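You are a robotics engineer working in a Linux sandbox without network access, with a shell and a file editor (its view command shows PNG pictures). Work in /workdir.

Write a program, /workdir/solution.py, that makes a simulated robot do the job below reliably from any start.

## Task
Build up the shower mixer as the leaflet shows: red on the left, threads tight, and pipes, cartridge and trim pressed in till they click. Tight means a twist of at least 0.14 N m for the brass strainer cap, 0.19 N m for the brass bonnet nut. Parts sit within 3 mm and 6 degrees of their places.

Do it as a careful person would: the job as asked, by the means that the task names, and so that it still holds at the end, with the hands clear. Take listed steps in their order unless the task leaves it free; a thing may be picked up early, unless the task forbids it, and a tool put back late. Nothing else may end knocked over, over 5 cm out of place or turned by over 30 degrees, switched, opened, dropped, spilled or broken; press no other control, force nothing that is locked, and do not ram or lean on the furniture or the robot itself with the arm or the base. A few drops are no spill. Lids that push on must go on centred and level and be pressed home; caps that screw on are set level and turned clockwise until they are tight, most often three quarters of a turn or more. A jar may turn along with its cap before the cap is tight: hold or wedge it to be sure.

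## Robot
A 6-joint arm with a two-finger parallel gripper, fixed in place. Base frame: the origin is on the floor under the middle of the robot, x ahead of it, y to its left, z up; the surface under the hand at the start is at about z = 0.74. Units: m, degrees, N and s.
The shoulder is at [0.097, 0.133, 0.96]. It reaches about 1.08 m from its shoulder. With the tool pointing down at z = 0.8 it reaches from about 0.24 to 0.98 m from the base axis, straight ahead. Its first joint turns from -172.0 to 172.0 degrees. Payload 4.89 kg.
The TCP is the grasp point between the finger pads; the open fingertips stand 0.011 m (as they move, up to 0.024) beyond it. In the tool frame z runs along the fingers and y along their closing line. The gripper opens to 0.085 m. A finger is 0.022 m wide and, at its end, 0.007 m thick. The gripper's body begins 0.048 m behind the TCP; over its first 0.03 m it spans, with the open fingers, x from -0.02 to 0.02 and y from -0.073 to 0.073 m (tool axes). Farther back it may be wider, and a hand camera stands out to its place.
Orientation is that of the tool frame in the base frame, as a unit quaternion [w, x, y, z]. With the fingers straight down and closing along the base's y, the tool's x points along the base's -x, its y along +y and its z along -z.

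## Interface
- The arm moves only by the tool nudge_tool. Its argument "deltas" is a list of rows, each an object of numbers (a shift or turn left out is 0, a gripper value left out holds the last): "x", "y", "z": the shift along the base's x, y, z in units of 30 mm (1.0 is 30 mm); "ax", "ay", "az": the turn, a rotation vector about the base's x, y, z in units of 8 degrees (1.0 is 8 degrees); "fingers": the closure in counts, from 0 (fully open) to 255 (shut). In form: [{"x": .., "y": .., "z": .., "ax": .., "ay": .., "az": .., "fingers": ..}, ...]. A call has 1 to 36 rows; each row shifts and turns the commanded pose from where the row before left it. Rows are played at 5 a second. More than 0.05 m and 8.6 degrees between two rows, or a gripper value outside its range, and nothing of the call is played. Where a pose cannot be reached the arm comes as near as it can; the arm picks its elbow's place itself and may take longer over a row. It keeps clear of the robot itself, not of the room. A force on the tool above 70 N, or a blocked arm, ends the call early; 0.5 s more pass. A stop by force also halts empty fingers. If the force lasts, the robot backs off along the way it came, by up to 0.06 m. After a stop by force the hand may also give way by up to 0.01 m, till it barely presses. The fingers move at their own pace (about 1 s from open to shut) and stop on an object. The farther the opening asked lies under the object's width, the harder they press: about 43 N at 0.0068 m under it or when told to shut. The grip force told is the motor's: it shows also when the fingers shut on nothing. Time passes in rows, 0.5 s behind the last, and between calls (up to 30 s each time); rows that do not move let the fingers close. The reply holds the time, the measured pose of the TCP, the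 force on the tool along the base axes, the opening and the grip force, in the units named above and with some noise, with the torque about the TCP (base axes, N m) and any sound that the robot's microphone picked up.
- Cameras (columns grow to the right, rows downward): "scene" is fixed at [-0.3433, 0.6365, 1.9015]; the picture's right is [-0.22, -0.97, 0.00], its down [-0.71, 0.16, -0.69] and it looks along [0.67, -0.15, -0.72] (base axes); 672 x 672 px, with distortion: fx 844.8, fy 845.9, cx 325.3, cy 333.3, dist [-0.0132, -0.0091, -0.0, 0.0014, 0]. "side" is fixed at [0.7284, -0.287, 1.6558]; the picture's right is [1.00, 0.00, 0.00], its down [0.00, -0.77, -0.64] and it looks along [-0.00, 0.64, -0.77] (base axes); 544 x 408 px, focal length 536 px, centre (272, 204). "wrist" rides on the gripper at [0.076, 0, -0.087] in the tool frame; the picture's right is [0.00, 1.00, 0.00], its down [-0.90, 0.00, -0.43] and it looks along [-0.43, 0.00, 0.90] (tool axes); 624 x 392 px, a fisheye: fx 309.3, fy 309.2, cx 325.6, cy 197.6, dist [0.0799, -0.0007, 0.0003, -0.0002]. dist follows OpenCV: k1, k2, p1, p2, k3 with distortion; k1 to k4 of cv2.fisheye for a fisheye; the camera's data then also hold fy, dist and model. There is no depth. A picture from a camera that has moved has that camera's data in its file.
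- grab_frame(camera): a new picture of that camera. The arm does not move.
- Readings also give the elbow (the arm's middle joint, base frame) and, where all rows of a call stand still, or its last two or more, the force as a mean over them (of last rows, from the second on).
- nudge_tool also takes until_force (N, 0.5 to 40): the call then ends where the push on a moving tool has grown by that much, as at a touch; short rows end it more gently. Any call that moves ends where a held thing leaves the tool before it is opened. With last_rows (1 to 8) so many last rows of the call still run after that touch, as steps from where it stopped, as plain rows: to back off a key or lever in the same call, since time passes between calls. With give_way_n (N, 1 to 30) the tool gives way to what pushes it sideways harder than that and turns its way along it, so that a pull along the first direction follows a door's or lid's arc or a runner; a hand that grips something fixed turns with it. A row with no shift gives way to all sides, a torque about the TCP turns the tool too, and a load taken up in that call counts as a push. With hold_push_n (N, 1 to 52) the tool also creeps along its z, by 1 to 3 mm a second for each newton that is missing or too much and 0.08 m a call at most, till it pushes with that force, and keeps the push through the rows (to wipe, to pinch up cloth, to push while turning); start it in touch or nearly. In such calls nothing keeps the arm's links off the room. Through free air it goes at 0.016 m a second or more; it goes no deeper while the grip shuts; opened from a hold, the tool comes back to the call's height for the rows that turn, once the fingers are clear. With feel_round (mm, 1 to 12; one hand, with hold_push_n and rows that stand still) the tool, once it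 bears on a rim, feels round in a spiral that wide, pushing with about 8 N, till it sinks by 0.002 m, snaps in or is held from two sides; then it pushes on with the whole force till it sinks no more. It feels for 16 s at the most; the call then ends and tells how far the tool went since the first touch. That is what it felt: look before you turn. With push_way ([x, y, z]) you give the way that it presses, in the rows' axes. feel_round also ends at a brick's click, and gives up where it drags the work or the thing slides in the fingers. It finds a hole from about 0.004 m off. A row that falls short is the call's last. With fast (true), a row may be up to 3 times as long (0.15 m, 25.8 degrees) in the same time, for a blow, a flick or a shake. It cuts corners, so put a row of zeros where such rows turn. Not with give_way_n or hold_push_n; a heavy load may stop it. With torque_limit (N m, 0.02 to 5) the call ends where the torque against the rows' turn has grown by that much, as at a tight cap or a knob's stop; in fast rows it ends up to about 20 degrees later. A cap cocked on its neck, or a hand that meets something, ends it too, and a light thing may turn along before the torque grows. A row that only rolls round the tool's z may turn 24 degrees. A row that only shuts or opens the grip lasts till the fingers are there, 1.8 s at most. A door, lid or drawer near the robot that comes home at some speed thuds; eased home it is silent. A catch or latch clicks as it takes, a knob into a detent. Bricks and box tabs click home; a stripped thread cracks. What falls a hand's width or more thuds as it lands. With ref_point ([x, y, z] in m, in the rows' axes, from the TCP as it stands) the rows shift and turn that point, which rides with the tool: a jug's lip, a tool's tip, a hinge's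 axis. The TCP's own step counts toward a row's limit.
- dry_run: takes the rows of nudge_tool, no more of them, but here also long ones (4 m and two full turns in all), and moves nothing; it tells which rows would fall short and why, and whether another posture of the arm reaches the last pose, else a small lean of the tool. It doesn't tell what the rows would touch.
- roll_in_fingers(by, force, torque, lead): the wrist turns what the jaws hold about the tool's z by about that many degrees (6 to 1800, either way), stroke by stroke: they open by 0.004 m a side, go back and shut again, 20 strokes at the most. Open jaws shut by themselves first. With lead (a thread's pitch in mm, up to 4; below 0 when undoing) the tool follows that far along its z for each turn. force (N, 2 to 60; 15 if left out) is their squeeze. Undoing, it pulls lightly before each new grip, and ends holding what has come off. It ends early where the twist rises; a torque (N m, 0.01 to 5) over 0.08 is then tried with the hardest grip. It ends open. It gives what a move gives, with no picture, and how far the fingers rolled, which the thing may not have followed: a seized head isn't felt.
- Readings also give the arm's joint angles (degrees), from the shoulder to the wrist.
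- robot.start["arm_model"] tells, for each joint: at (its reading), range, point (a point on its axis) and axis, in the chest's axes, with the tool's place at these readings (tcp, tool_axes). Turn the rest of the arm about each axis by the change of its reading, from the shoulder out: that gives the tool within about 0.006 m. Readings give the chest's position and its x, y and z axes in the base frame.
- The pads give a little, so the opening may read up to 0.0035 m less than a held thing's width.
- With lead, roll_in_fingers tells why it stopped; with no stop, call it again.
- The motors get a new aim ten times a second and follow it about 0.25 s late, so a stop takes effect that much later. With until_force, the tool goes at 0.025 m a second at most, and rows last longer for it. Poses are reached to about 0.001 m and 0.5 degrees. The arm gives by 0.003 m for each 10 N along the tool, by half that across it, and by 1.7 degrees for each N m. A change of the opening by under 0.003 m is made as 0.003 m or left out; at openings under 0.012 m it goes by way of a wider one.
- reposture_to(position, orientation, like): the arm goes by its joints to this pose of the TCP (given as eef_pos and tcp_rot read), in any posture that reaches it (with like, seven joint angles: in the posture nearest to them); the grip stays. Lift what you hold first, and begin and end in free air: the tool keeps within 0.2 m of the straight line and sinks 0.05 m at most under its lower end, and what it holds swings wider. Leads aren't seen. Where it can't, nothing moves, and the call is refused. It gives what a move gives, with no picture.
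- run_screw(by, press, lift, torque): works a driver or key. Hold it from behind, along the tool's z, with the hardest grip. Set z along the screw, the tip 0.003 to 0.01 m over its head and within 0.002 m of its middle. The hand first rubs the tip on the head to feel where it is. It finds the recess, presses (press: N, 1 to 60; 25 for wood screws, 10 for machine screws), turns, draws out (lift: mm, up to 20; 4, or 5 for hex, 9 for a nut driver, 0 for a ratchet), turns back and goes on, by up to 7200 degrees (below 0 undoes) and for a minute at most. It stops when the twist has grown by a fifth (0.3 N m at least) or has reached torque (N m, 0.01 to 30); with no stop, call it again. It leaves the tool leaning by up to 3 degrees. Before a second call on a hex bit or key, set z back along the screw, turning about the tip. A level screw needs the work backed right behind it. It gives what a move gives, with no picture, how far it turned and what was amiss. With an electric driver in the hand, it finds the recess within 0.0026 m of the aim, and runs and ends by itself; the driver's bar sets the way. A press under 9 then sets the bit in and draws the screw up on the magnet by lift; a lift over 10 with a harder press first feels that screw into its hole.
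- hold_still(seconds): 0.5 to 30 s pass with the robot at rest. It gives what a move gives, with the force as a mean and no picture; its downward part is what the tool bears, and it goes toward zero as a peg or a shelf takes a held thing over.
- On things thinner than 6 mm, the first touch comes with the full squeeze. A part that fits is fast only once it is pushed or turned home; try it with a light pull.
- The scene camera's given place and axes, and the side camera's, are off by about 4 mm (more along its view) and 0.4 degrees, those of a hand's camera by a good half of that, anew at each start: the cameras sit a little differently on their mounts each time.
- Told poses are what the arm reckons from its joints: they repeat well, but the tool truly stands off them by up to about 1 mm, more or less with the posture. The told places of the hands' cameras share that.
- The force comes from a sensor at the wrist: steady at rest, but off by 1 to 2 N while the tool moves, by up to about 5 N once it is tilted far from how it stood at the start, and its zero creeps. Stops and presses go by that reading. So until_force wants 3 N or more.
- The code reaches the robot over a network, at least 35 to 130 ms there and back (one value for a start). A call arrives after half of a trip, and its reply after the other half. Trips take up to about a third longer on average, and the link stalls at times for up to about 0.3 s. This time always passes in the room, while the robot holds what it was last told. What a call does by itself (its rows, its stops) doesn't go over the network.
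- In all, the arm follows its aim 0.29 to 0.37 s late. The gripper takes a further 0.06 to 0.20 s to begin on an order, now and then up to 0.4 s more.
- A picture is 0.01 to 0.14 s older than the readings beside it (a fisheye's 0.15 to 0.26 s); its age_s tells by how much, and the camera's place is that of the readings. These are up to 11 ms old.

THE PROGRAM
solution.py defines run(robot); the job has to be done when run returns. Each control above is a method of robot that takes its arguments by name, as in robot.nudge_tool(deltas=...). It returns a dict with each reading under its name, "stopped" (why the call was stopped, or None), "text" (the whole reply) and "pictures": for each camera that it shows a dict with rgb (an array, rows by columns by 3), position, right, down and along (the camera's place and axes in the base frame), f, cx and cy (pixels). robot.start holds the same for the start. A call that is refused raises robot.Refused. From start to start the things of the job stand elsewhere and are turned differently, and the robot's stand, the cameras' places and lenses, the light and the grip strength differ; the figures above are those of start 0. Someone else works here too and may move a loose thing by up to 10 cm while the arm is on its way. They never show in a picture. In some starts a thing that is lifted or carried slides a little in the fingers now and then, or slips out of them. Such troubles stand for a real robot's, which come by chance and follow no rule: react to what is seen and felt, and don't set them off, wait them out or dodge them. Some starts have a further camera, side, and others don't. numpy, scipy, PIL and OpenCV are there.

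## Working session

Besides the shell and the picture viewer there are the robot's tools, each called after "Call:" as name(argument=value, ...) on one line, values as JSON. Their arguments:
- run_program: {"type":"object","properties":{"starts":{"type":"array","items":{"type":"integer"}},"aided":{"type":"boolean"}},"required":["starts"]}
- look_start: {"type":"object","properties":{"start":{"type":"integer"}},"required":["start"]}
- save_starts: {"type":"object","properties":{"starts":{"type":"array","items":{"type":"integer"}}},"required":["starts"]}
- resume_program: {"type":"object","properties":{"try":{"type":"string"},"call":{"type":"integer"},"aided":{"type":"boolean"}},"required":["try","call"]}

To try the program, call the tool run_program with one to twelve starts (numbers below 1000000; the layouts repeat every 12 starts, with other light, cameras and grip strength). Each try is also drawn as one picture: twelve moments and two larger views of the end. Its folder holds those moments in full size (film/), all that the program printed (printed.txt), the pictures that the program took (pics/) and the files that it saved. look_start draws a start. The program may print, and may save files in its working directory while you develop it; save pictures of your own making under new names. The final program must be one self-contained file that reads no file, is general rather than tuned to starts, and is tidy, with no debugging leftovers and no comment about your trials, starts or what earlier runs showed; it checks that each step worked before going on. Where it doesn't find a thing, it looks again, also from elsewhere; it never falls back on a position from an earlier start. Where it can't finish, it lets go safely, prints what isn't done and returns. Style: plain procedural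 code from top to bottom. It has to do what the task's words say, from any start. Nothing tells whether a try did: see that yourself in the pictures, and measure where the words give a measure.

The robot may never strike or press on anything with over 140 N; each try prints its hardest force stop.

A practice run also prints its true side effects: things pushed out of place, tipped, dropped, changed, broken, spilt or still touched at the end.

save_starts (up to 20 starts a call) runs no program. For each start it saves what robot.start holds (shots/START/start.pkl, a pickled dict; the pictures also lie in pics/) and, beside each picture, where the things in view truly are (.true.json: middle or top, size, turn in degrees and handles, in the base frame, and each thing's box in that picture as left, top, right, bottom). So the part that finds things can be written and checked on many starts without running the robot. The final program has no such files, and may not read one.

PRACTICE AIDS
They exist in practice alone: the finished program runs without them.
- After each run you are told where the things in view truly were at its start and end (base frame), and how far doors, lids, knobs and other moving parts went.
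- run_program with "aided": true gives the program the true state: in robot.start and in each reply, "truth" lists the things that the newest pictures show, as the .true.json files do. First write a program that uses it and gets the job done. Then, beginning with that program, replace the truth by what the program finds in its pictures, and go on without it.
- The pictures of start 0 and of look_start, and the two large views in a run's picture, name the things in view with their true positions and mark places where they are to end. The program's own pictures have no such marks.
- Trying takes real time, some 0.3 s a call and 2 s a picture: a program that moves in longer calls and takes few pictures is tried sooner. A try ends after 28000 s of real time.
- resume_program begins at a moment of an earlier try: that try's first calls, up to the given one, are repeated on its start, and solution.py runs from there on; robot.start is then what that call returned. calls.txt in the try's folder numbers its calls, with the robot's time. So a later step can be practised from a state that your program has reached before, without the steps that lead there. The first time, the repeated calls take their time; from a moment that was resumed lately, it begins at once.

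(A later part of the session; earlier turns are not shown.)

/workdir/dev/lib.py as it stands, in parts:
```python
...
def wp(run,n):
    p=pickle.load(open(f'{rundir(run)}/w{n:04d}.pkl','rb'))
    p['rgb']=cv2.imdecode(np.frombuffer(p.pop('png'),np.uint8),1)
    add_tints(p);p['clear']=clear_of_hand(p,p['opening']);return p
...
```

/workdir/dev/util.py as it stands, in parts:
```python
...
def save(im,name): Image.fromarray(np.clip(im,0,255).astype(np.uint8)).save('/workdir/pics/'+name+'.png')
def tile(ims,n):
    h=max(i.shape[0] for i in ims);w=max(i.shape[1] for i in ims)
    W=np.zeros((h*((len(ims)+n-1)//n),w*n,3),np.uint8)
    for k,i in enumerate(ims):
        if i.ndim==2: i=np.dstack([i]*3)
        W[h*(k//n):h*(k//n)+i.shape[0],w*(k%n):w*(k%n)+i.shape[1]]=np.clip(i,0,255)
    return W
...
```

```bash
cd /workdir/dev; cat d_arm.py xh.py xs.py state.py devtail.py lg.sh
```

```text
ARM = {}
FULL_OPEN = 0.0853
GIVE = 0.0003


def note(reply):
    w, x, y, z = reply["tcp_rot"]
    ARM.update(reply=reply, tool=pose(reply["eef_pos"], Rotation.from_quat([x, y, z, w]).as_matrix()))
    return reply


def connect(robot):
    """Takes the arm's measures from its model and notes where it stands."""
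    model = robot.start["arm_model"]
    base, _, shoulder, elbow, wrist, hand, flange = np.array(model["point"], float)
    across = np.array(model["axis"][1])
    ARM.update(robot=robot, mount=NOMINAL_MOUNT, base=base + robot.start["chest position"],
               offset=(hand - base) @ across, link=abs((flange - hand) @ model["axis"][5]),
               stem=(model["tcp"] - hand) @ model["axis"][6], upper=np.linalg.norm(np.cross(elbow - shoulder, across)),
               fore=np.linalg.norm(np.cross(wrist - elbow, across)))
    note(robot.start)
    ARM["aim"] = ARM["tool"]


def wrist_of(place, z):
    """For a TCP and a tool axis: the wrist's two centres, and the tool's x when the last joint reads zero."""
    hand = place - ARM["stem"] * z
    out = hand - ARM["base"]
    across = heading(bearing(out) + math.degrees(math.acos(min(ARM["offset"] / math.hypot(*out[:2]), 1))))
    link = unit(np.cross(z, across))
    return hand, hand - ARM["link"] * link - ARM["offset"] * across, -link


def spare_reach(tool):
    return ARM["upper"] + ARM["fore"] - 0.008 - np.linalg.norm(wrist_of(tool[:3, 3], tool[:3, 2])[1] - ARM["base"])


def roll_of(tool):
    zero = wrist_of(tool[:3, 3], tool[:3, 2])[2]
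    return math.degrees(math.atan2(np.cross(zero, tool[:3, 0]) @ tool[:3, 2], zero @ tool[:3, 0]))


def rolled(place, z, roll):
    z = unit(z)
    return pose(place, frame(turn(z, roll) @ wrist_of(place, z)[2], z))


def within_reach(tool):
    while spare_reach(tool) < 0:
        tool = shifted(tool, -0.003 * heading(bearing(tool[:3, 3] - ARM["base"])))
    return tool


def apart(a, b):
    return np.linalg.norm(a[:3, 3] - b[:3, 3]), np.linalg.norm(rotvec(b[:3, :3] @ a[:3, :3].T))


def line(start, goal, step=0.045, turn_step=8.0):
    """The poses of a straight move."""
    change = np.r_[goal[:3, 3] - start[:3, 3], rotvec(goal[:3, :3] @ start[:3, :3].T)]
    distance, angle = apart(start, goal)
    n = max(1, math.ceil(distance / step), math.ceil(angle / turn_step))
    return [changed(start, change * k / n) for k in range(1, n + 1)]


def swing(start, goal):
    """The poses of a straight move in which the last joint never passes its stop, and the arm never overreaches."""
    ends = [np.r_[m[:3, 3], m[:3, 2], roll_of(m)] for m in (start, goal)]
    n = 2 + int(abs(ends[1][6] - ends[0][6]) / 7.5 + apart(start, goal)[0] / 0.04)
    marks = [within_reach(rolled(v[:3], v[3:6], v[6])) for v in np.linspace(*ends, n)]
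    return [m for a, b in zip([start] + marks[1:-1], marks[1:]) for m in line(a, b, 0.048, 8.4)]


def follow(path, opening=None, **options):
    """Plays the poses as rows. Tells whether they ran to their end."""
    for first in range(0, len(path), 36):
        rows = []
        for goal in path[first:first + 36]:
            shift, spin = goal[:3, 3] - ARM["aim"][:3, 3], rotvec(goal[:3, :3] @ ARM["aim"][:3, :3].T)
            rows.append(dict(zip(("x", "y", "z", "ax", "ay", "az"), np.r_[shift / 0.03, spin / 8].round(5).tolist())))
            if opening is not None:
                rows[-1]["fingers"] = float(np.clip(255 * (1 - opening / FULL_OPEN), 0, 255))
            ARM["aim"] = goal
        if note(ARM["robot"].nudge_tool(deltas=rows, **options))["stopped"]:
            ARM["aim"] = ARM["tool"]
            return False
    return True


def move(goal, step=0.045, **options):
    return follow(line(ARM["aim"], goal, step) + [goal], **options)


def settle(goal, within=0.0004, tries=7):
    """Corrects what the joints leave over; they only answer to steps of about a millimetre."""
    for k in range(tries):
        distance, angle = apart(ARM["tool"], goal)
        if distance < within * (1 + 0.1 * k) and angle < 0.45:
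            break
        miss = np.r_[goal[:3, 3] - ARM["tool"][:3, 3], rotvec(goal[:3, :3] @ ARM["tool"][:3, :3].T)]
        ARM["aim"] = changed(goal, -miss * (1 if distance > 0.001 or angle > 0.45 else 0.6))
        follow([shifted(goal, 0.002 * UP), goal, goal])


def set_fingers(opening):
    follow([ARM["aim"]] * 2, opening=opening)
    return ARM["reply"]["opening"]


def force():
    """The mean force on the tool at rest."""
    return np.array(note(ARM["robot"].hold_still(seconds=0.5))["mean force"])


def tip(opening):
    """How far the fingertips stand beyond the TCP."""
    return np.interp(opening, [0.018, 0.031, 0.045, 0.0585, 0.072, 0.0853], [24.3, 23.7, 21.9, 19.5, 16, 11.1]) * MM


def travel(goal, height, opening=None):
    """Up to the height, across, and down to the goal."""
    start = ARM["aim"]
    over = [within_reach(shifted(m, UP * max(height - m[2, 3], 0))) for m in (start, goal)]
    path = swing(start, over[0]) + swing(*over) + swing(over[1], goal)
    return follow(path + [path[-1]] * 2, opening=opening)


def take_picture():
    pic = dict(ARM["robot"].grab_frame(camera="wrist")["pictures"]["wrist"])
    pic["tool"] = pose(ARM["tool"][:3, 3], camera_axes(pic).T @ LENS_AXES.T)
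    pic = mounted(add_tints(pic), ARM["mount"])
    pic["opening"] = ARM["reply"]["opening"]
    pic["clear"] = clear_of_hand(pic, pic["opening"])
    return pic


def finger_solids(opening):
    half, end = opening / 2 / MM, tip(opening) / MM
    pad = box((-11, 11), (half, half + 7.5), (end - 38, end))
    knuckle = np.vstack([box((-14, 14), (half + 1, half + 13), [end - 33]), box((-19.5, 19.5), (half - 2, half + 27), [end - 48]),
                         box((-19.5, 19.5), (8, 40 + 0.8 * half), [-78])])
    return [solid * (1, side, 1) for solid in (pad, knuckle) for side in (1, -1)]


def clear_of_hand(pic, opening):
    """1 in the pixels that show the room, 0 in those that the hand covers."""
    clear = np.zeros(pic["rgb"].shape[:2], np.uint8)
    clear[3:-3, 3:-3] = 1
    for solid in finger_solids(opening):
        cv2.fillPoly(clear, [project(pic, outline(pic, apply(pic["tool"], solid))[0]).round().astype(np.int32)], 0)
    return cv2.erode(clear, np.ones((3, 3), np.uint8)).astype(np.float32)


def rough_body(pic):
    add_tints(pic)
    brass = cv2.GaussianBlur(pic["tints"]["brass"], (0, 0), 15)
    c = on_level(pic, np.array(np.unravel_index(brass.argmax(), brass.shape)[::-1], float), TABLE + 0.07)
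    G = [("brass", box(range(-110, 111, 10), [0], [60])), ("brass", box((-66, 0, 66), [0], [80])), ("red", box((-76, -68, -60), (-54, -37), [40])), ("blue", box((60, 68, 76), (-54, -37), [40]))]
    return search([pic], G, c, 0.04, 0.004, range(-180, 180, 2))

def search(P, G, c, half, cell, yaws):
    g = np.arange(-half, half + 1e-6, cell); xy = np.array([(c[0] + x, c[1] + y, TABLE) for x in g for y in g]); best = (0,)
    for y in yaws:
        s = sum(sample(p['tints'][t], project(p, xy[:, None] + q @ turn(UP, y).T)).mean(1) for t, q in G for p in P)
        if s.max() > best[0]: best = (s.max(), upright(xy[s.argmax()], y))
    return best[1]

def down(place, side): return pose(place, frame(heading(side), -UP))

def calibrate(robot):
    B = rough_body(dict(robot.start["pictures"]["scene"])); yaw = bearing(B[:3, 0]); P = []
    for a in (-120, -40, 40, 120):
        travel(down(B[:3, 3] + 0.16 * UP, yaw - 90 + a), 0.9); P.append(take_picture())
    G = [("red", box((-76, -68, -60), (-54, -37), [40])), ("blue", box((60, 68, 76), (-54, -37), [40])), ('dark', np.vstack([disc(5, 83, -66, n=8), disc(5, 83, 66, n=8), disc(11, 106, n=8)]))]
    B = search(P, G, B[:3, 3], 0.03, 0.002, np.arange(yaw - 6, yaw + 6.1, 1))
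    B, q, M = fit_outline(P, OUTLINES['body'], B, (5, 5, 0, 0, 0, 3), (8, 5, 3, 2, 1.5), NOMINAL_MOUNT)
    ARM["mount"] = M; DEV["body"] = B; log("body", B[:3, 3], bearing(B[:3, 0]), q, mm((M - NOMINAL_MOUNT)[:3, 3]))
    return B

HEIGHT = {"strainer": 40, "cap": 26, "nut": 18, "ring": 12, "sleeve": 60, "plate": 20, "lever": 30, "button": 16, "red pipe": 90, "blue pipe": 90, "cartridge": 106}
def true_poses(name):
    out = []
    for o in DEV["truth"]:
        if o["name"].endswith(name.split()[-1]) and (" " not in name or o["name"].startswith(name.split()[0])):
            R = turn(UP, o["yaw"])
            if name == "lever": R = turn(UP, o["yaw"] - 90)
            if o["tilt"] > 60: R = frame(heading(o["yaw"]), heading(o["yaw"] + 90))
            c = np.array([{"lever": 32, "cartridge": 2}.get(name, 0), 0, HEIGHT[name] / 2]) * MM
            T = pose(np.array(o["centre"]) - R @ c, R)
            if o["tilt"] < 3 and T[2, 3] < 0.742: T[2, 3] = TABLE
            out.append(T)
    return out

def tell(name):
    B = np.linalg.inv(DEV["body"])
    for o in DEV["truth"]:
        if o["name"].endswith(name.split()[-1]): log("TRUTH", o["name"], mm(apply(B, o["centre"])), "yaw", round(wrap(o["yaw"] - bearing(DEV["body"][:3, 0]))), "tilt", o["tilt"], o["foot_top_z"])

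def pick(name, T, side, width, low, along=0, pitch=0, slack=(3, 3, 0, 0, 0, 0)):
    """low: fingertip height over the table"""
    def grasp(T):
        c = apply(T, (0, 0, along)); R = frame(heading(side(T) if callable(side) else side), -UP); R = R @ turn([0, 1, 0], pitch)
        pts = finger_solids(width)[0] @ R.T; pts = pts[pts[:, 2].argsort()[:4]]
        mid = R @ (0, 0, tip(width) - 0.006)
        return pose(np.array([c[0] - mid[0], c[1] - mid[1], TABLE + low - pts[:, 2].min()]), R)
    G = grasp(T)
    travel(shifted(G, UP * 0.05), 0.95, opening=min(width + 0.014, FULL_OPEN))
    pic = take_picture()
    U, q, _ = fit_outline([pic], OUTLINES[name], T, slack); log("fit", name, mm((U - T)[:3, 3]), rotvec(U[:3, :3] @ T[:3, :3].T).round(1), round(q, 2))
    G = grasp(U); move(G, 0.015); settle(G)
    set_fingers(0.0); take_picture()
    grip = np.linalg.inv(ARM["tool"]) @ U; log("grip", mm(grip[:3, 3]))
    grip[1, 3] = 0
    return grip

def inhand(name, grip):
    pic = take_picture(); T = pic["tool"] @ grip
    U, q, _ = fit_outline([pic], OUTLINES[name], T, (2, 2, 2, 3, 3, 0)); g = np.linalg.inv(pic["tool"]) @ U
    log("inhand", name, mm((g - grip)[:3, 3]), rotvec(g[:3, :3] @ grip[:3, :3].T).round(1), round(q, 2)); tell(name)

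def part_now(grip): return mm(apply(np.linalg.inv(DEV["body"]) @ ARM["tool"] @ grip, (0, 0, 0)))

def hover(name, grip, T, height=0.95):
    G = T @ np.linalg.inv(grip); travel(G, height); settle(G); inhand(name, grip); return G

def lower(grip, depth, way=-UP, f=5):
    move(shifted(ARM["aim"], way * depth), 0.002, until_force=f); force(); log("lowered", part_now(grip))

def push(grip, f, n=10, **kw):
    follow([ARM["aim"]] * n, hold_push_n=f, **kw); log("pushed", f, part_now(grip))

def relax(way=-UP, tare=0):
    ARM["aim"] = ARM["tool"]
    for k in range(4):
        F = -(force() - tare) @ way
        if F < 2.5: break
        move(shifted(ARM["aim"], -way * F * GIVE * 0.8)); ARM["aim"] = ARM["tool"]

def leave(name, width, up=0.05):
    set_fingers(min(width + 0.012, FULL_OPEN)); move(shifted(ARM["aim"], UP * up), 0.015); take_picture(); tell(name)

def seat(B, x, z, grip, side):
    """upright part pose such that the camera is on `side`"""
    G = pose((0, 0, 0), frame(heading(side), -UP)) @ grip
    return pose(apply(B, (x * MM, 0, z * MM)), G[:3, :3])


def restore():
    ARM["mount"]=np.array([[0.001027096145142756, -0.9022471907332713, -0.43121798650732157, 0.0753637193303023], [0.9999993708109344, 0.0007321914704005025, 0.0008498666872077548, 0.0016097927337881451], [-0.00045105569942704873, -0.4312185880844779, 0.9022473750802412, -0.08575745212831823], [0.0, 0.0, 0.0, 1.0]]);DEV["body"]=np.array([[0.7069775826019215, 0.7072359561690451, 0.0, 0.5376150802848124], [-0.7072359561690451, 0.7069775826019215, 0.0, 0.46683840541053717], [0.0, 0.0, 1.0, 0.74], [0.0, 0.0, 0.0, 1.0]]);return DEV["body"]

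from lib import *
import sys
P=[wp(7,n) for n in (2,4,6,8)]
B,q,M=fit_outline(P,OUTLINES['body'],upright((0.5376,0.4668,0.74),-45),(5,5,0,0,0,3),(8,5,3,2,1.5),NOMINAL_MOUNT)
print(B[:3,3],q,1000*(M-NOMINAL_MOUNT)[:3,3],file=sys.stderr)
print(f'\ndef restore():\n    ARM["mount"]=np.array({M.tolist()});DEV["body"]=np.array({B.tolist()});return DEV["body"]\n')


# ---------------------------------------------------------------- development only
import pickle as _pk, time as _tm, traceback as _tb, base64 as _b64
np.set_printoptions(precision=4, suppress=True, linewidth=220)
DEV = dict(n=0, truth=None, pics=0, t0=_tm.time())
_logf = open("log.txt", "w")
_STD = ("time", "eef_pos", "tcp_rot", "ft_force", "moment", "opening", "grasp_force", "joint angles", "elbow", "chest position", "chest axes", "joints allow a turn about the tool's z of", "mean force")
def log(*a):
    print(f"[{DEV['n']}]", *a, file=_logf, flush=True)
def mm(v): return np.round(1000 * np.asarray(v, float), 1).tolist()
class _Proxy:
    def __init__(self, robot):
        self._r = robot; self.start = robot.start; DEV["truth"] = robot.start.get("truth")
    def __getattr__(self, name):
        f = getattr(self._r, name)
        def call(**kw):
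            r = f(**kw); DEV["n"] += 1
            if r.get("truth"): DEV["truth"] = r["truth"]
            if "eef_pos" in r:
                o = {k: (len(v) if k == "deltas" else v) for k, v in kw.items()}
                ex = [l for l in r["text"].split("\n") if l.split(":")[0] not in _STD]
                p = np.array(r["eef_pos"]); B = DEV.get("body")
                if B is not None: p = apply(np.linalg.inv(B), p)
                F = np.array(r.get("mean force", r["ft_force"]))
                if B is not None: F = B[:3, :3].T @ F
                log("   .", name[:6], " ".join(f"{k}={v}" for k, v in o.items()).replace("deltas=", "n"), "t", r["time"], mm(p), "F", F.round(1).tolist(), "Mz", r["moment"][2], "op", mm(r["opening"]), r["grasp_force"], "q7", r["joint angles"][6], *ex)
            return r
        return call
_take_picture = take_picture
def take_picture():
    pic = _take_picture()
    keep = {k: v for k, v in pic.items() if k not in ("tints", "smooth", "clear", "rgb")}
    keep.update(truth=DEV["truth"], mount=ARM["mount"], png=cv2.imencode(".png", pic["rgb"])[1].tobytes())
    _pk.dump(keep, open(f"w{DEV['n']:04d}.pkl", "wb")); log("   pic", DEV["n"])
    return pic
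_run = run
def run(robot):
    _run(_Proxy(robot))
    log("done, real s", round(_tm.time() - DEV["t0"]))
#!/bin/bash
grep -v -E "pic [0-9]|nudge_ n[0-9]+ t.*q7 [-0-9.]+$|hold_s" $(ls -d /workdir/runs/$(printf %03d $1)_*)/log.txt | sed -e 's/: the force on the tool changed by as much as was asked//; s/; the commanded pose now lies on the row.s line, as far along as the tool got//; s/   \. nudge_//' | cut -c1-${2:-330}
```

```bash
cd /workdir/dev; cat x2.py lib.py util.py; ls ../runs; ./lg.sh 8 260 | tail -70
```

```text
def spin(a, step=8, **kw):
    n = math.ceil(abs(a) / step); A = ARM["aim"]
    return follow([A @ pose(axes=turn(UP, a * (k + 1) / n)) for k in range(n)], **kw)

def run(robot):
    connect(robot); B = restore(); front = bearing(B[:3, 0]) - 90; force()
    c = apply(B, (-0.066, 0, 0.1115))
    travel(rolled(c + 0.05 * UP, -UP, -165), 0.9, opening=0.045); move(rolled(c, -UP, -165)); settle(ARM["aim"])
    for j in range(2):
        set_fingers(0); spin(330, 23, hold_push_n=5, torque_limit=0.1); tell("cap"); ARM["aim"] = ARM["tool"]
        set_fingers(0.044); spin(-165 - roll_of(ARM["aim"]), 23)
    set_fingers(0)
    for j in range(22):
        spin(8 if j < 16 else 15); M = ARM["reply"]["moment"][2]
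        if abs(M) > 0.45: break
    tell("cap"); leave("cap", 0.034)
    for name, s in (("red pipe", -1), ("blue pipe", 1)):
        T = true_poses(name)[0]; T[2, 3] = TABLE + 0.0075
        side = bearing(T[:3, 2])
        if abs(roll_of(down(T[:3, 3], side))) > 120: T = T @ pose((0, 0, 0.09), turn([1, 0, 0], 180))
        grip = pick(name, T, lambda T: bearing(T[:3, 2]), 0.015, 0.002, along=0.032, slack=(3, 3, 0, 0, 0, 3))
        way = -s * B[:3, 0]
        G = pose((0, 0, 0), frame(way, -UP)) @ grip
        U = pose(apply(B, (s * (0.133 + 0.09), 0, 0.056)), G[:3, :3])
        hover(name, grip, U, 0.92)
        lower(grip, 0.04, way); tell(name)
        for f in (12, 22, 32, 45):
            push(grip, f, 8, push_way=way.tolist()); tell(name)
            if "click" in ARM["reply"]["text"]: break
        take_picture(); relax(way); leave(name, 0.015)
    T = true_poses("cartridge")[0]
    grip = pick("cartridge", T, lambda T: bearing(-T[:3, 2]), 0.017, 0.002, along=0.069, pitch=40, slack=(3, 3, 1, 1, 1, 3))
    move(shifted(ARM["aim"], UP * 0.10), 0.02); inhand("cartridge", grip)
    spot = apply(B, (-0.1, -0.2, 0.004))
    G = pose(axes=frame(heading(front + 60), -UP)) @ pose(axes=turn([0, 1, 0], -50)) @ grip
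    log("axis", G[:3, 2])
    U = pose(spot, frame(G[:3, 0], UP))
    hover("cartridge", grip, U, 0.92)
    lower(grip, 0.01); leave("cartridge", 0.02, 0.08)
from util import *
for _f in ('b_parts.py','c_vis.py','d_arm.py'): exec(open('/workdir/dev/'+_f).read())
def old(run,n,mount=NOMINAL_MOUNT):
    p=pickle.load(open(glob.glob(f'/workdir/runs/{run:03d}_*/{n}.pkl')[0],'rb'))
    if 'tool' not in p: p['tool']=pose(p['p'],camera_axes(p).T@LENS_AXES.T)
    if 'clear' not in p:
        p['clear']=np.zeros(p['rgb'].shape[:2],np.float32);p['clear'][2:-2,2:-2]=1
        p['clear'][243:,:222]=0;p['clear'][243:,425:]=0
    return mounted(add_tints(p),mount)
def draw(p,solids,T,r=None,size=500,col=(0,255,0)):
    px=np.vstack([project(p,outline(p,apply(T,s))[0]) for t,s in solids])
    c=(px.min(0)+px.max(0))/2;r=r or (px.max(0)-px.min(0)).max()/2+10;s=size/2/r
    im=crop(p,c,r,s)
    for u in (px-c+r)*s: cv2.circle(im,tuple(int(round(v)) for v in u),1,col,-1)
    return im

def rundir(run): return glob.glob(f'/workdir/runs/{run:03d}_*')[0]
def wp(run,n):
    p=pickle.load(open(f'{rundir(run)}/w{n:04d}.pkl','rb'))
    p['rgb']=cv2.imdecode(np.frombuffer(p.pop('png'),np.uint8),1)
    add_tints(p);p['clear']=clear_of_hand(p,p['opening']);return p
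def wps(run): return sorted(int(f[-8:-4]) for f in glob.glob(rundir(run)+'/w*.pkl'))
import json, pickle, glob, os
from a_geo import *
from PIL import Image
np.set_printoptions(precision=4, suppress=True, linewidth=160)
def start(i): return pickle.load(open(f'/workdir/shots/{i}/start.pkl','rb'))
def truth(i):
    seen={}
    for f in glob.glob(f'/workdir/shots/{i}/pics/*.true.json'):
        for o in json.load(open(f))['things']: seen[(o['name'],tuple(o['centre']))]=o
    return list(seen.values())
def loadpic(f):
    d=json.load(open(f[:-4]+'.json'))
    d={k:(np.array(v,float) if isinstance(v,list) else v) for k,v in d.items()}
    d['rgb']=np.array(Image.open(f).convert('RGB')); return d
def tri(pics,pxs):
    A=np.zeros((3,3));b=np.zeros(3)
    for p,x in zip(pics,pxs):
        d=rays(p,x);M=np.eye(3)-np.outer(d,d);A+=M;b+=M@p['position']
    X=np.linalg.solve(A,b)
    return X,[np.round(project(p,X)-x,1) for p,x in zip(pics,pxs)]
def save(im,name): Image.fromarray(np.clip(im,0,255).astype(np.uint8)).save('/workdir/pics/'+name+'.png')
def tile(ims,n):
    h=max(i.shape[0] for i in ims);w=max(i.shape[1] for i in ims)
    W=np.zeros((h*((len(ims)+n-1)//n),w*n,3),np.uint8)
    for k,i in enumerate(ims):
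        if i.ndim==2: i=np.dstack([i]*3)
        W[h*(k//n):h*(k//n)+i.shape[0],w*(k%n):w*(k%n)+i.shape[1]]=np.clip(i,0,255)
    return W
def crop(p,c,r,s):
    im=p['rgb'] if isinstance(p,dict) else p
    M=np.array([[s,0,-(c[0]-r)*s],[0,s,-(c[1]-r)*s]],float)
    return cv2.warpAffine(im,M,(int(2*r*s),int(2*r*s)),flags=cv2.INTER_CUBIC)
002_start0
003_start0
004_start5
005_start1
006_start1
007_start1
008_start1
[72]  n2 t 382.7 [-135.3, -0.1, 77.6] F [-0.6, -1.0, 0.7] Mz -0.03 op 15.3 0.1 q7 -90.6 stops so far: 1, the hardest at 70 N
[73]  n2 t 384.1 [-135.5, 0.9, 77.4] F [-0.8, -0.5, 0.3] Mz -0.03 op 27.3 0.1 q7 -90.5 stops so far: 1, the hardest at 70 N
[74]  n5 t 385.8 [-135.3, 0.2, 127.6] F [0.2, -0.4, -0.5] Mz -0.03 op 27.3 0.1 q7 -90.6 stops so far: 1, the hardest at 70 N
[75] TRUTH red supply pipe [-272.1, 49.1, 8.0] yaw 110 tilt 90 [0.737, 0.758]
[75] TRUTH blue supply pipe [263.9, 98.7, 8.0] yaw -126 tilt 90 [0.74, 0.755]
[76]  n21 t 390.8 [253.2, 107.1, 76.3] F [0.1, -0.3, -0.0] Mz -0.02 op 30.0 0.1 q7 -82.3 stops so far: 1, the hardest at 70 N
[77] fit blue pipe [-0.8, -0.0, 0.0] [0.  0.  0.9] 0.48
[78]  n5 t 392.6 [252.9, 107.2, 26.5] F [-0.4, -0.5, 0.7] Mz -0.01 op 30.0 0.0 q7 -82.8 stops so far: 1, the hardest at 70 N
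[79]  n3 t 393.8 [253.4, 105.9, 26.6] F [-0.1, -1.1, -0.2] Mz -0.02 op 30.0 0.1 q7 -83.3 stops so far: 1, the hardest at 70 N
[80]  n3 t 395.1 [252.7, 106.4, 26.6] F [-0.2, -0.9, 1.2] Mz -0.01 op 30.0 0.1 q7 -83.3 stops so far: 1, the hardest at 70 N
[81]  n3 t 396.4 [253.2, 105.6, 26.6] F [1.1, -0.4, 0.8] Mz -0.01 op 30.0 0.0 q7 -82.8 stops so far: 1, the hardest at 70 N
[82]  n3 t 397.6 [253.3, 105.7, 25.4] F [0.1, -0.4, 0.8] Mz -0.01 op 30.0 0.0 q7 -82.8 stops so far: 1, the hardest at 70 N
[83]  n3 t 398.9 [252.9, 106.7, 26.8] F [0.2, -0.1, 1.0] Mz -0.01 op 30.0 0.0 q7 -83.2 stops so far: 1, the hardest at 70 N
[84]  n3 t 400.1 [253.4, 105.9, 26.0] F [-0.1, 0.6, 0.4] Mz 0.01 op 30.0 0.1 q7 -82.8 stops so far: 1, the hardest at 70 N
[85]  n2 t 402.0 [253.4, 105.9, 26.1] F [-0.2, 0.2, 0.6] Mz 0.0 op 15.3 60.8 q7 -82.8 stops so far: 1, the hardest at 70 N
[86] grip [-32.4, 0.0, 18.6]
[87]  n32 t 409.2 [189.6, 0.5, 74.6] F [-0.2, 0.1, -0.1] Mz 0.01 op 15.3 60.2 q7 62.4 stops so far: 1, the hardest at 70 N
[88]  n3 t 410.5 [190.8, -0.0, 74.5] F [-0.3, -0.0, 0.6] Mz 0.01 op 15.3 60.4 q7 62.3 stops so far: 1, the hardest at 70 N
[89] inhand blue pipe [0.4, 0.4, 0.2] [0.3 4.  0. ] 0.84
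[89] TRUTH red supply pipe [-272.1, 49.1, 8.0] yaw 110 tilt 90 [0.737, 0.758]
[89] TRUTH blue supply pipe [177.6, -0.3, 56.0] yaw -142 tilt 90 [0.788, 0.804]
[90]  n22 until_force=5 t 414.9 [161.8, -0.3, 74.3] F [0.9, -0.1, 0.3] Mz -0.01 op 15.3 60.5 q7 64.5 stops so far: 1, the hardest at 70 N stopped in row 19
[91] lowered [194.2, -0.2, 55.7]
[91] TRUTH red supply pipe [-272.1, 49.1, 8.0] yaw 110 tilt 90 [0.737, 0.758]
[91] TRUTH blue supply pipe [149.4, -0.3, 56.0] yaw -124 tilt 90 [0.788, 0.804]
[92]  n8 hold_push_n=12 push_way=[-0.7069775826019215, 0.7072359561690451, -0.0] t 418.2 [161.4, -0.1, 74.9] F [11.6, -1.0, -0.5] Mz 0.02 op 15.3 60.4 q7 64.9 stops so far: 1, the hardest at 70 N
[92] pushed 12 [194.0, -0.1, 56.6]
[92] TRUTH red supply pipe [-272.1, 49.1, 8.0] yaw 110 tilt 90 [0.737, 0.758]
[92] TRUTH blue supply pipe [149.4, -0.3, 56.0] yaw -26 tilt 91 [0.788, 0.805]
[93]  n8 hold_push_n=22 push_way=[-0.7069775826019215, 0.7072359561690451, -0.0] t 420.5 [161.4, -0.1, 75.2] F [20.9, -1.4, 0.0] Mz 0.1 op 15.3 60.6 q7 65.0 stops so far: 1, the hardest at 70 N
[93] pushed 22 [194.1, -0.1, 57.1]
[93] TRUTH red supply pipe [-272.1, 49.1, 8.0] yaw 110 tilt 90 [0.737, 0.758]
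[93] TRUTH blue supply pipe [149.4, -0.3, 57.0] yaw -16 tilt 91 [0.788, 0.805]
[94]  n8 hold_push_n=32 push_way=[-0.7069775826019215, 0.7072359561690451, -0.0] t 422.8 [161.2, -0.2, 75.4] F [30.8, -0.7, -0.5] Mz 0.09 op 15.3 60.6 q7 65.2 stops so far: 1, the hardest at 70 N
[94] pushed 32 [194.0, -0.3, 57.6]
[94] TRUTH red supply pipe [-272.1, 49.1, 8.0] yaw 110 tilt 90 [0.737, 0.758]
[94] TRUTH blue supply pipe [149.4, -0.3, 57.0] yaw -8 tilt 91 [0.788, 0.806]
[95]  n8 hold_push_n=45 push_way=[-0.7069775826019215, 0.7072359561690451, -0.0] t 425.0 [158.5, -0.4, 74.8] F [40.7, -0.7, -2.8] Mz 0.08 op 15.3 60.7 q7 65.8 stops so far: 1, the hardest at 70 N
[95] pushed 45 [191.5, -0.5, 57.3]
[95] TRUTH red supply pipe [-272.1, 49.1, 8.0] yaw 110 tilt 90 [0.737, 0.758]
[95] TRUTH blue supply pipe [149.4, -0.3, 56.0] yaw 27 tilt 91 [0.788, 0.805]
[98]  n2 t 427.3 [158.5, -0.1, 74.3] F [19.6, 0.5, -1.5] Mz 0.04 op 15.3 61.2 q7 65.4 stops so far: 1, the hardest at 70 N
[100]  n2 t 429.4 [158.8, -0.2, 73.7] F [6.4, 0.0, -1.5] Mz -0.01 op 15.3 61.1 q7 65.1 stops so far: 1, the hardest at 70 N
[102]  n2 t 431.5 [158.9, 0.1, 74.0] F [3.3, -1.2, -1.8] Mz 0.01 op 15.3 60.4 q7 64.9 stops so far: 1, the hardest at 70 N
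[104]  n2 t 433.7 [159.0, -0.0, 73.8] F [0.1, -0.9, -2.5] Mz -0.02 op 15.3 60.6 q7 64.9 stops so far: 1, the hardest at 70 N
[105]  n2 t 435.1 [159.0, -0.1, 74.7] F [0.1, -0.4, -0.3] Mz -0.01 op 26.7 0.1 q7 64.8 stops so far: 1, the hardest at 70 N
[106]  n5 t 436.8 [158.8, -0.2, 124.6] F [-0.1, -0.8, -0.3] Mz -0.02 op 26.7 0.0 q7 64.9 stops so far: 1, the hardest at 70 N
[107] TRUTH red supply pipe [-272.1, 49.1, 8.0] yaw 110 tilt 90 [0.737, 0.758]
[107] TRUTH blue supply pipe [149.4, -0.3, 54.0] yaw 153 tilt 87 [0.785, 0.804]
[108]  n22 t 442.0 [-254.5, -26.1, 78.5] F [-0.7, -0.5, 0.1] Mz -0.02 op 30.9 0.0 q7 46.3 stops so far: 1, the hardest at 70 N
[109] fit cartridge [-0.7, -0.4, -0.8] [-0.2 -0.4  0.2] 0.67
[110]  n5 t 443.8 [-255.7, -26.5, 28.1] F [-0.8, -0.9, 0.8] Mz -0.01 op 30.9 0.1 q7 46.4 stops so far: 1, the hardest at 70 N
[111]  n3 t 445.0 [-254.7, -25.5, 27.5] F [-0.6, -0.8, 0.2] Mz 0.01 op 30.9 0.0 q7 45.8 stops so far: 1, the hardest at 70 N
[112]  n3 t 446.3 [-255.8, -26.1, 27.7] F [-0.4, -0.4, 0.1] Mz 0.04 op 30.9 0.1 q7 46.3 stops so far: 1, the hardest at 70 N
[113]  n3 t 447.6 [-254.9, -25.8, 28.1] F [-0.8, -0.7, 0.0] Mz 0.01 op 30.9 0.0 q7 46.2 stops so far: 1, the hardest at 70 N
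[114]  n2 t 449.2 [-254.8, -25.7, 28.1] F [-0.7, -0.8, 0.2] Mz -0.02 op 16.8 60.7 q7 45.9 stops so far: 1, the hardest at 70 N
[115] grip [51.6, 0.3, 64.5]
[116]  n6 t 451.2 [-254.9, -25.8, 128.4] F [-0.9, 0.2, -0.7] Mz 0.08 op 16.5 60.6 q7 46.0 stops so far: 1, the hardest at 70 N
[117] inhand cartridge [-0.3, 0.2, 0.9] [-0.5 -2.9 -0.4] 0.61
[117] TRUTH valve cartridge [-276.3, -42.8, 113.0] yaw -56 tilt 90 [0.837, 0.87]
[117] axis [ 0.0051 -0.0116  0.9999]
[118]  n32 t 458.5 [-87.1, -207.8, 85.5] F [0.2, 1.0, 0.2] Mz 0.17 op 16.5 60.2 q7 -94.6 stops so far: 1, the hardest at 70 N
[119] inhand cartridge [-0.2, 0.2, 0.8] [-0.1 -2.3  0.1] 0.59
[119] TRUTH valve cartridge [-98.8, -199.0, 58.0] yaw -19 tilt 1 [0.744, 0.851]
[120]  n7 until_force=5 t 460.2 [-87.1, -207.8, 81.2] F [0.2, 1.1, 2.2] Mz 0.18 op 16.5 60.2 q7 -94.6 stops so far: 1, the hardest at 70 N stopped in row 5
[121] lowered [-100.1, -199.7, 0.1]
[122]  n2 t 462.8 [-87.0, -207.7, 81.2] F [0.2, 1.0, 1.6] Mz 0.17 op 32.4 0.1 q7 -94.6 stops so far: 1, the hardest at 70 N
[123]  n7 t 464.8 [-87.1, -207.4, 161.0] F [0.1, 0.0, 0.6] Mz 0.03 op 32.4 0.1 q7 -94.5 stops so far: 1, the hardest at 70 N
[124] TRUTH valve cartridge [-98.1, -198.3, 53.0] yaw -18 tilt 0 [0.74, 0.846]
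[124] done, real s 376
```

View /workdir/start0/pics/000_scene.png

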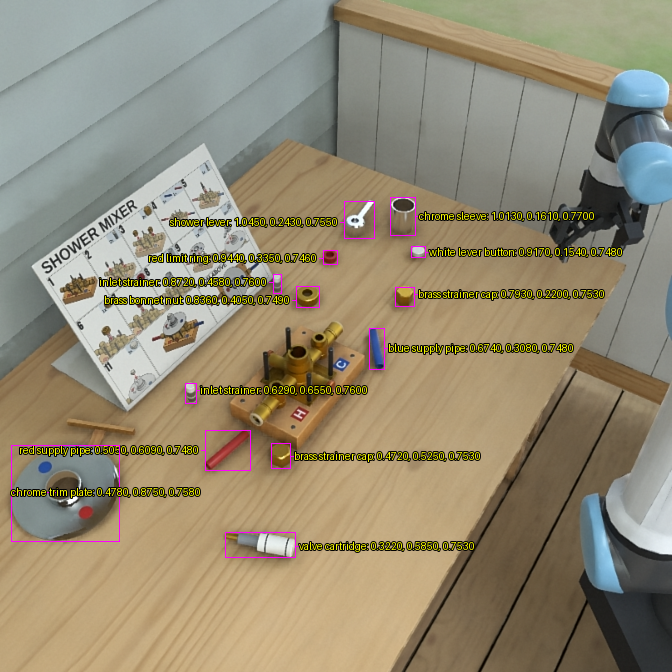

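```bash
cd /workdir/runs/008_start1; ls | head -50 | tr '\n' ' '; grep -E "^\[(90|92|93|94|95|105)\]" log.txt | cut -c1-900; grep -i -c click log.txt; sed -n 85,100p calls.txt | cut -c1-250; ls film
```

```text
calls.txt film film.png log.txt pics printed.txt solution.py w0038.pkl w0040.pkl w0050.pkl w0057.pkl w0064.pkl w0075.pkl w0077.pkl w0086.pkl w0089.pkl w0096.pkl w0107.pkl w0109.pkl w0115.pkl w0117.pkl w0119.pkl w0124.pkl [90]    . nudge_ n22 until_force=5 t 414.9 [161.8, -0.3, 74.3] F [0.9, -0.1, 0.3] Mz -0.01 op 15.3 60.5 q7 64.5 stops so far: 1, the hardest at 70 N stopped in row 19: the force on the tool changed by as much as was asked; the commanded pose now lies on the row's line, as far along as the tool got
[92]    . nudge_ n8 hold_push_n=12 push_way=[-0.7069775826019215, 0.7072359561690451, -0.0] t 418.2 [161.4, -0.1, 74.9] F [11.6, -1.0, -0.5] Mz 0.02 op 15.3 60.4 q7 64.9 stops so far: 1, the hardest at 70 N
[92] pushed 12 [194.0, -0.1, 56.6]
[92] TRUTH red supply pipe [-272.1, 49.1, 8.0] yaw 110 tilt 90 [0.737, 0.758]
[92] TRUTH blue supply pipe [149.4, -0.3, 56.0] yaw -26 tilt 91 [0.788, 0.805]
[93]    . nudge_ n8 hold_push_n=22 push_way=[-0.7069775826019215, 0.7072359561690451, -0.0] t 420.5 [161.4, -0.1, 75.2] F [20.9, -1.4, 0.0] Mz 0.1 op 15.3 60.6 q7 65.0 stops so far: 1, the hardest at 70 N
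[93] pushed 22 [194.1, -0.1, 57.1]
[93] TRUTH red supply pipe [-272.1, 49.1, 8.0] yaw 110 tilt 90 [0.737, 0.758]
[93] TRUTH blue supply pipe [149.4, -0.3, 57.0] yaw -16 tilt 91 [0.788, 0.805]
[94]    . nudge_ n8 hold_push_n=32 push_way=[-0.7069775826019215, 0.7072359561690451, -0.0] t 422.8 [161.2, -0.2, 75.4] F [30.8, -0.7, -0.5] Mz 0.09 op 15.3 60.6 q7 65.2 stops so far: 1, the hardest at 70 N
[94] pushed 32 [194.0, -0.3, 57.6]
[94] TRUTH red supply pipe [-272.1, 49.1, 8.0] yaw 110 tilt 90 [0.737, 0.758]
[94] TRUTH blue supply pipe [149.4, -0.3, 57.0] yaw -8 tilt 91 [0.788, 0.806]
[95]    . nudge_ n8 hold_push_n=45 push_way=[-0.7069775826019215, 0.7072359561690451, -0.0] t 425.0 [158.5, -0.4, 74.8] F [40.7, -0.7, -2.8] Mz 0.08 op 15.3 60.7 q7 65.8 stops so far: 1, the hardest at 70 N
[95] pushed 45 [191.5, -0.5, 57.3]
[95] TRUTH red supply pipe [-272.1, 49.1, 8.0] yaw 110 tilt 90 [0.737, 0.758]
[95] TRUTH blue supply pipe [149.4, -0.3, 56.0] yaw 27 tilt 91 [0.788, 0.805]
[105]    . nudge_ n2 t 435.1 [159.0, -0.1, 74.7] F [0.1, -0.4, -0.3] Mz -0.01 op 26.7 0.1 q7 64.8 stops so far: 1, the hardest at 70 N
0
85 217.3 s nudge_tool
86 218.6 s nudge_tool
87 219.9 s nudge_tool
88 221.1 s nudge_tool
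89 222.8 s nudge_tool
90 222.8 s grab_frame
91 228.3 s nudge_tool
92 229.6 s nudge_tool
93 230.9 s nudge_tool
94 232.1 s nudge_tool
95 233.4 s nudge_tool
96 234.6 s nudge_tool
97 235.9 s nudge_tool
98 236.0 s grab_frame
99 239.1 s nudge_tool
100 240.2 s hold_still
00_0s.png
01_23s.png
02_41s.png
03_69s.png
04_86s.png
05_104s.png
06_172s.png
07_228s.png
08_275s.png
09_341s.png
10_409s.png
11_465s.png
```

```bash
cd /workdir/dev; ls ../pics | head -80 | tr '\n' ' '; cat > t7.py <<'E'
from lib import *
ims=[cv2.resize(wp(8,n)['rgb'],None,fx=1.3,fy=1.3,interpolation=cv2.INTER_CUBIC) for n in (89,96,107)]
ims.append(cv2.resize(np.array(Image.open('/workdir/runs/008_start1/film/11_465s.png').convert('RGB')),(811,510)))
save(tile(ims,2),'a')
E
python3 t7.py; tail -3 ../runs/008_start1/calls.txt
```

```text
b1.png g.png l1.png l2.png p1.png scenes0.png scenes1.png scenes2.png t.png 241 462.8 s nudge_tool
242 464.8 s nudge_tool
243 464.9 s grab_frame
```

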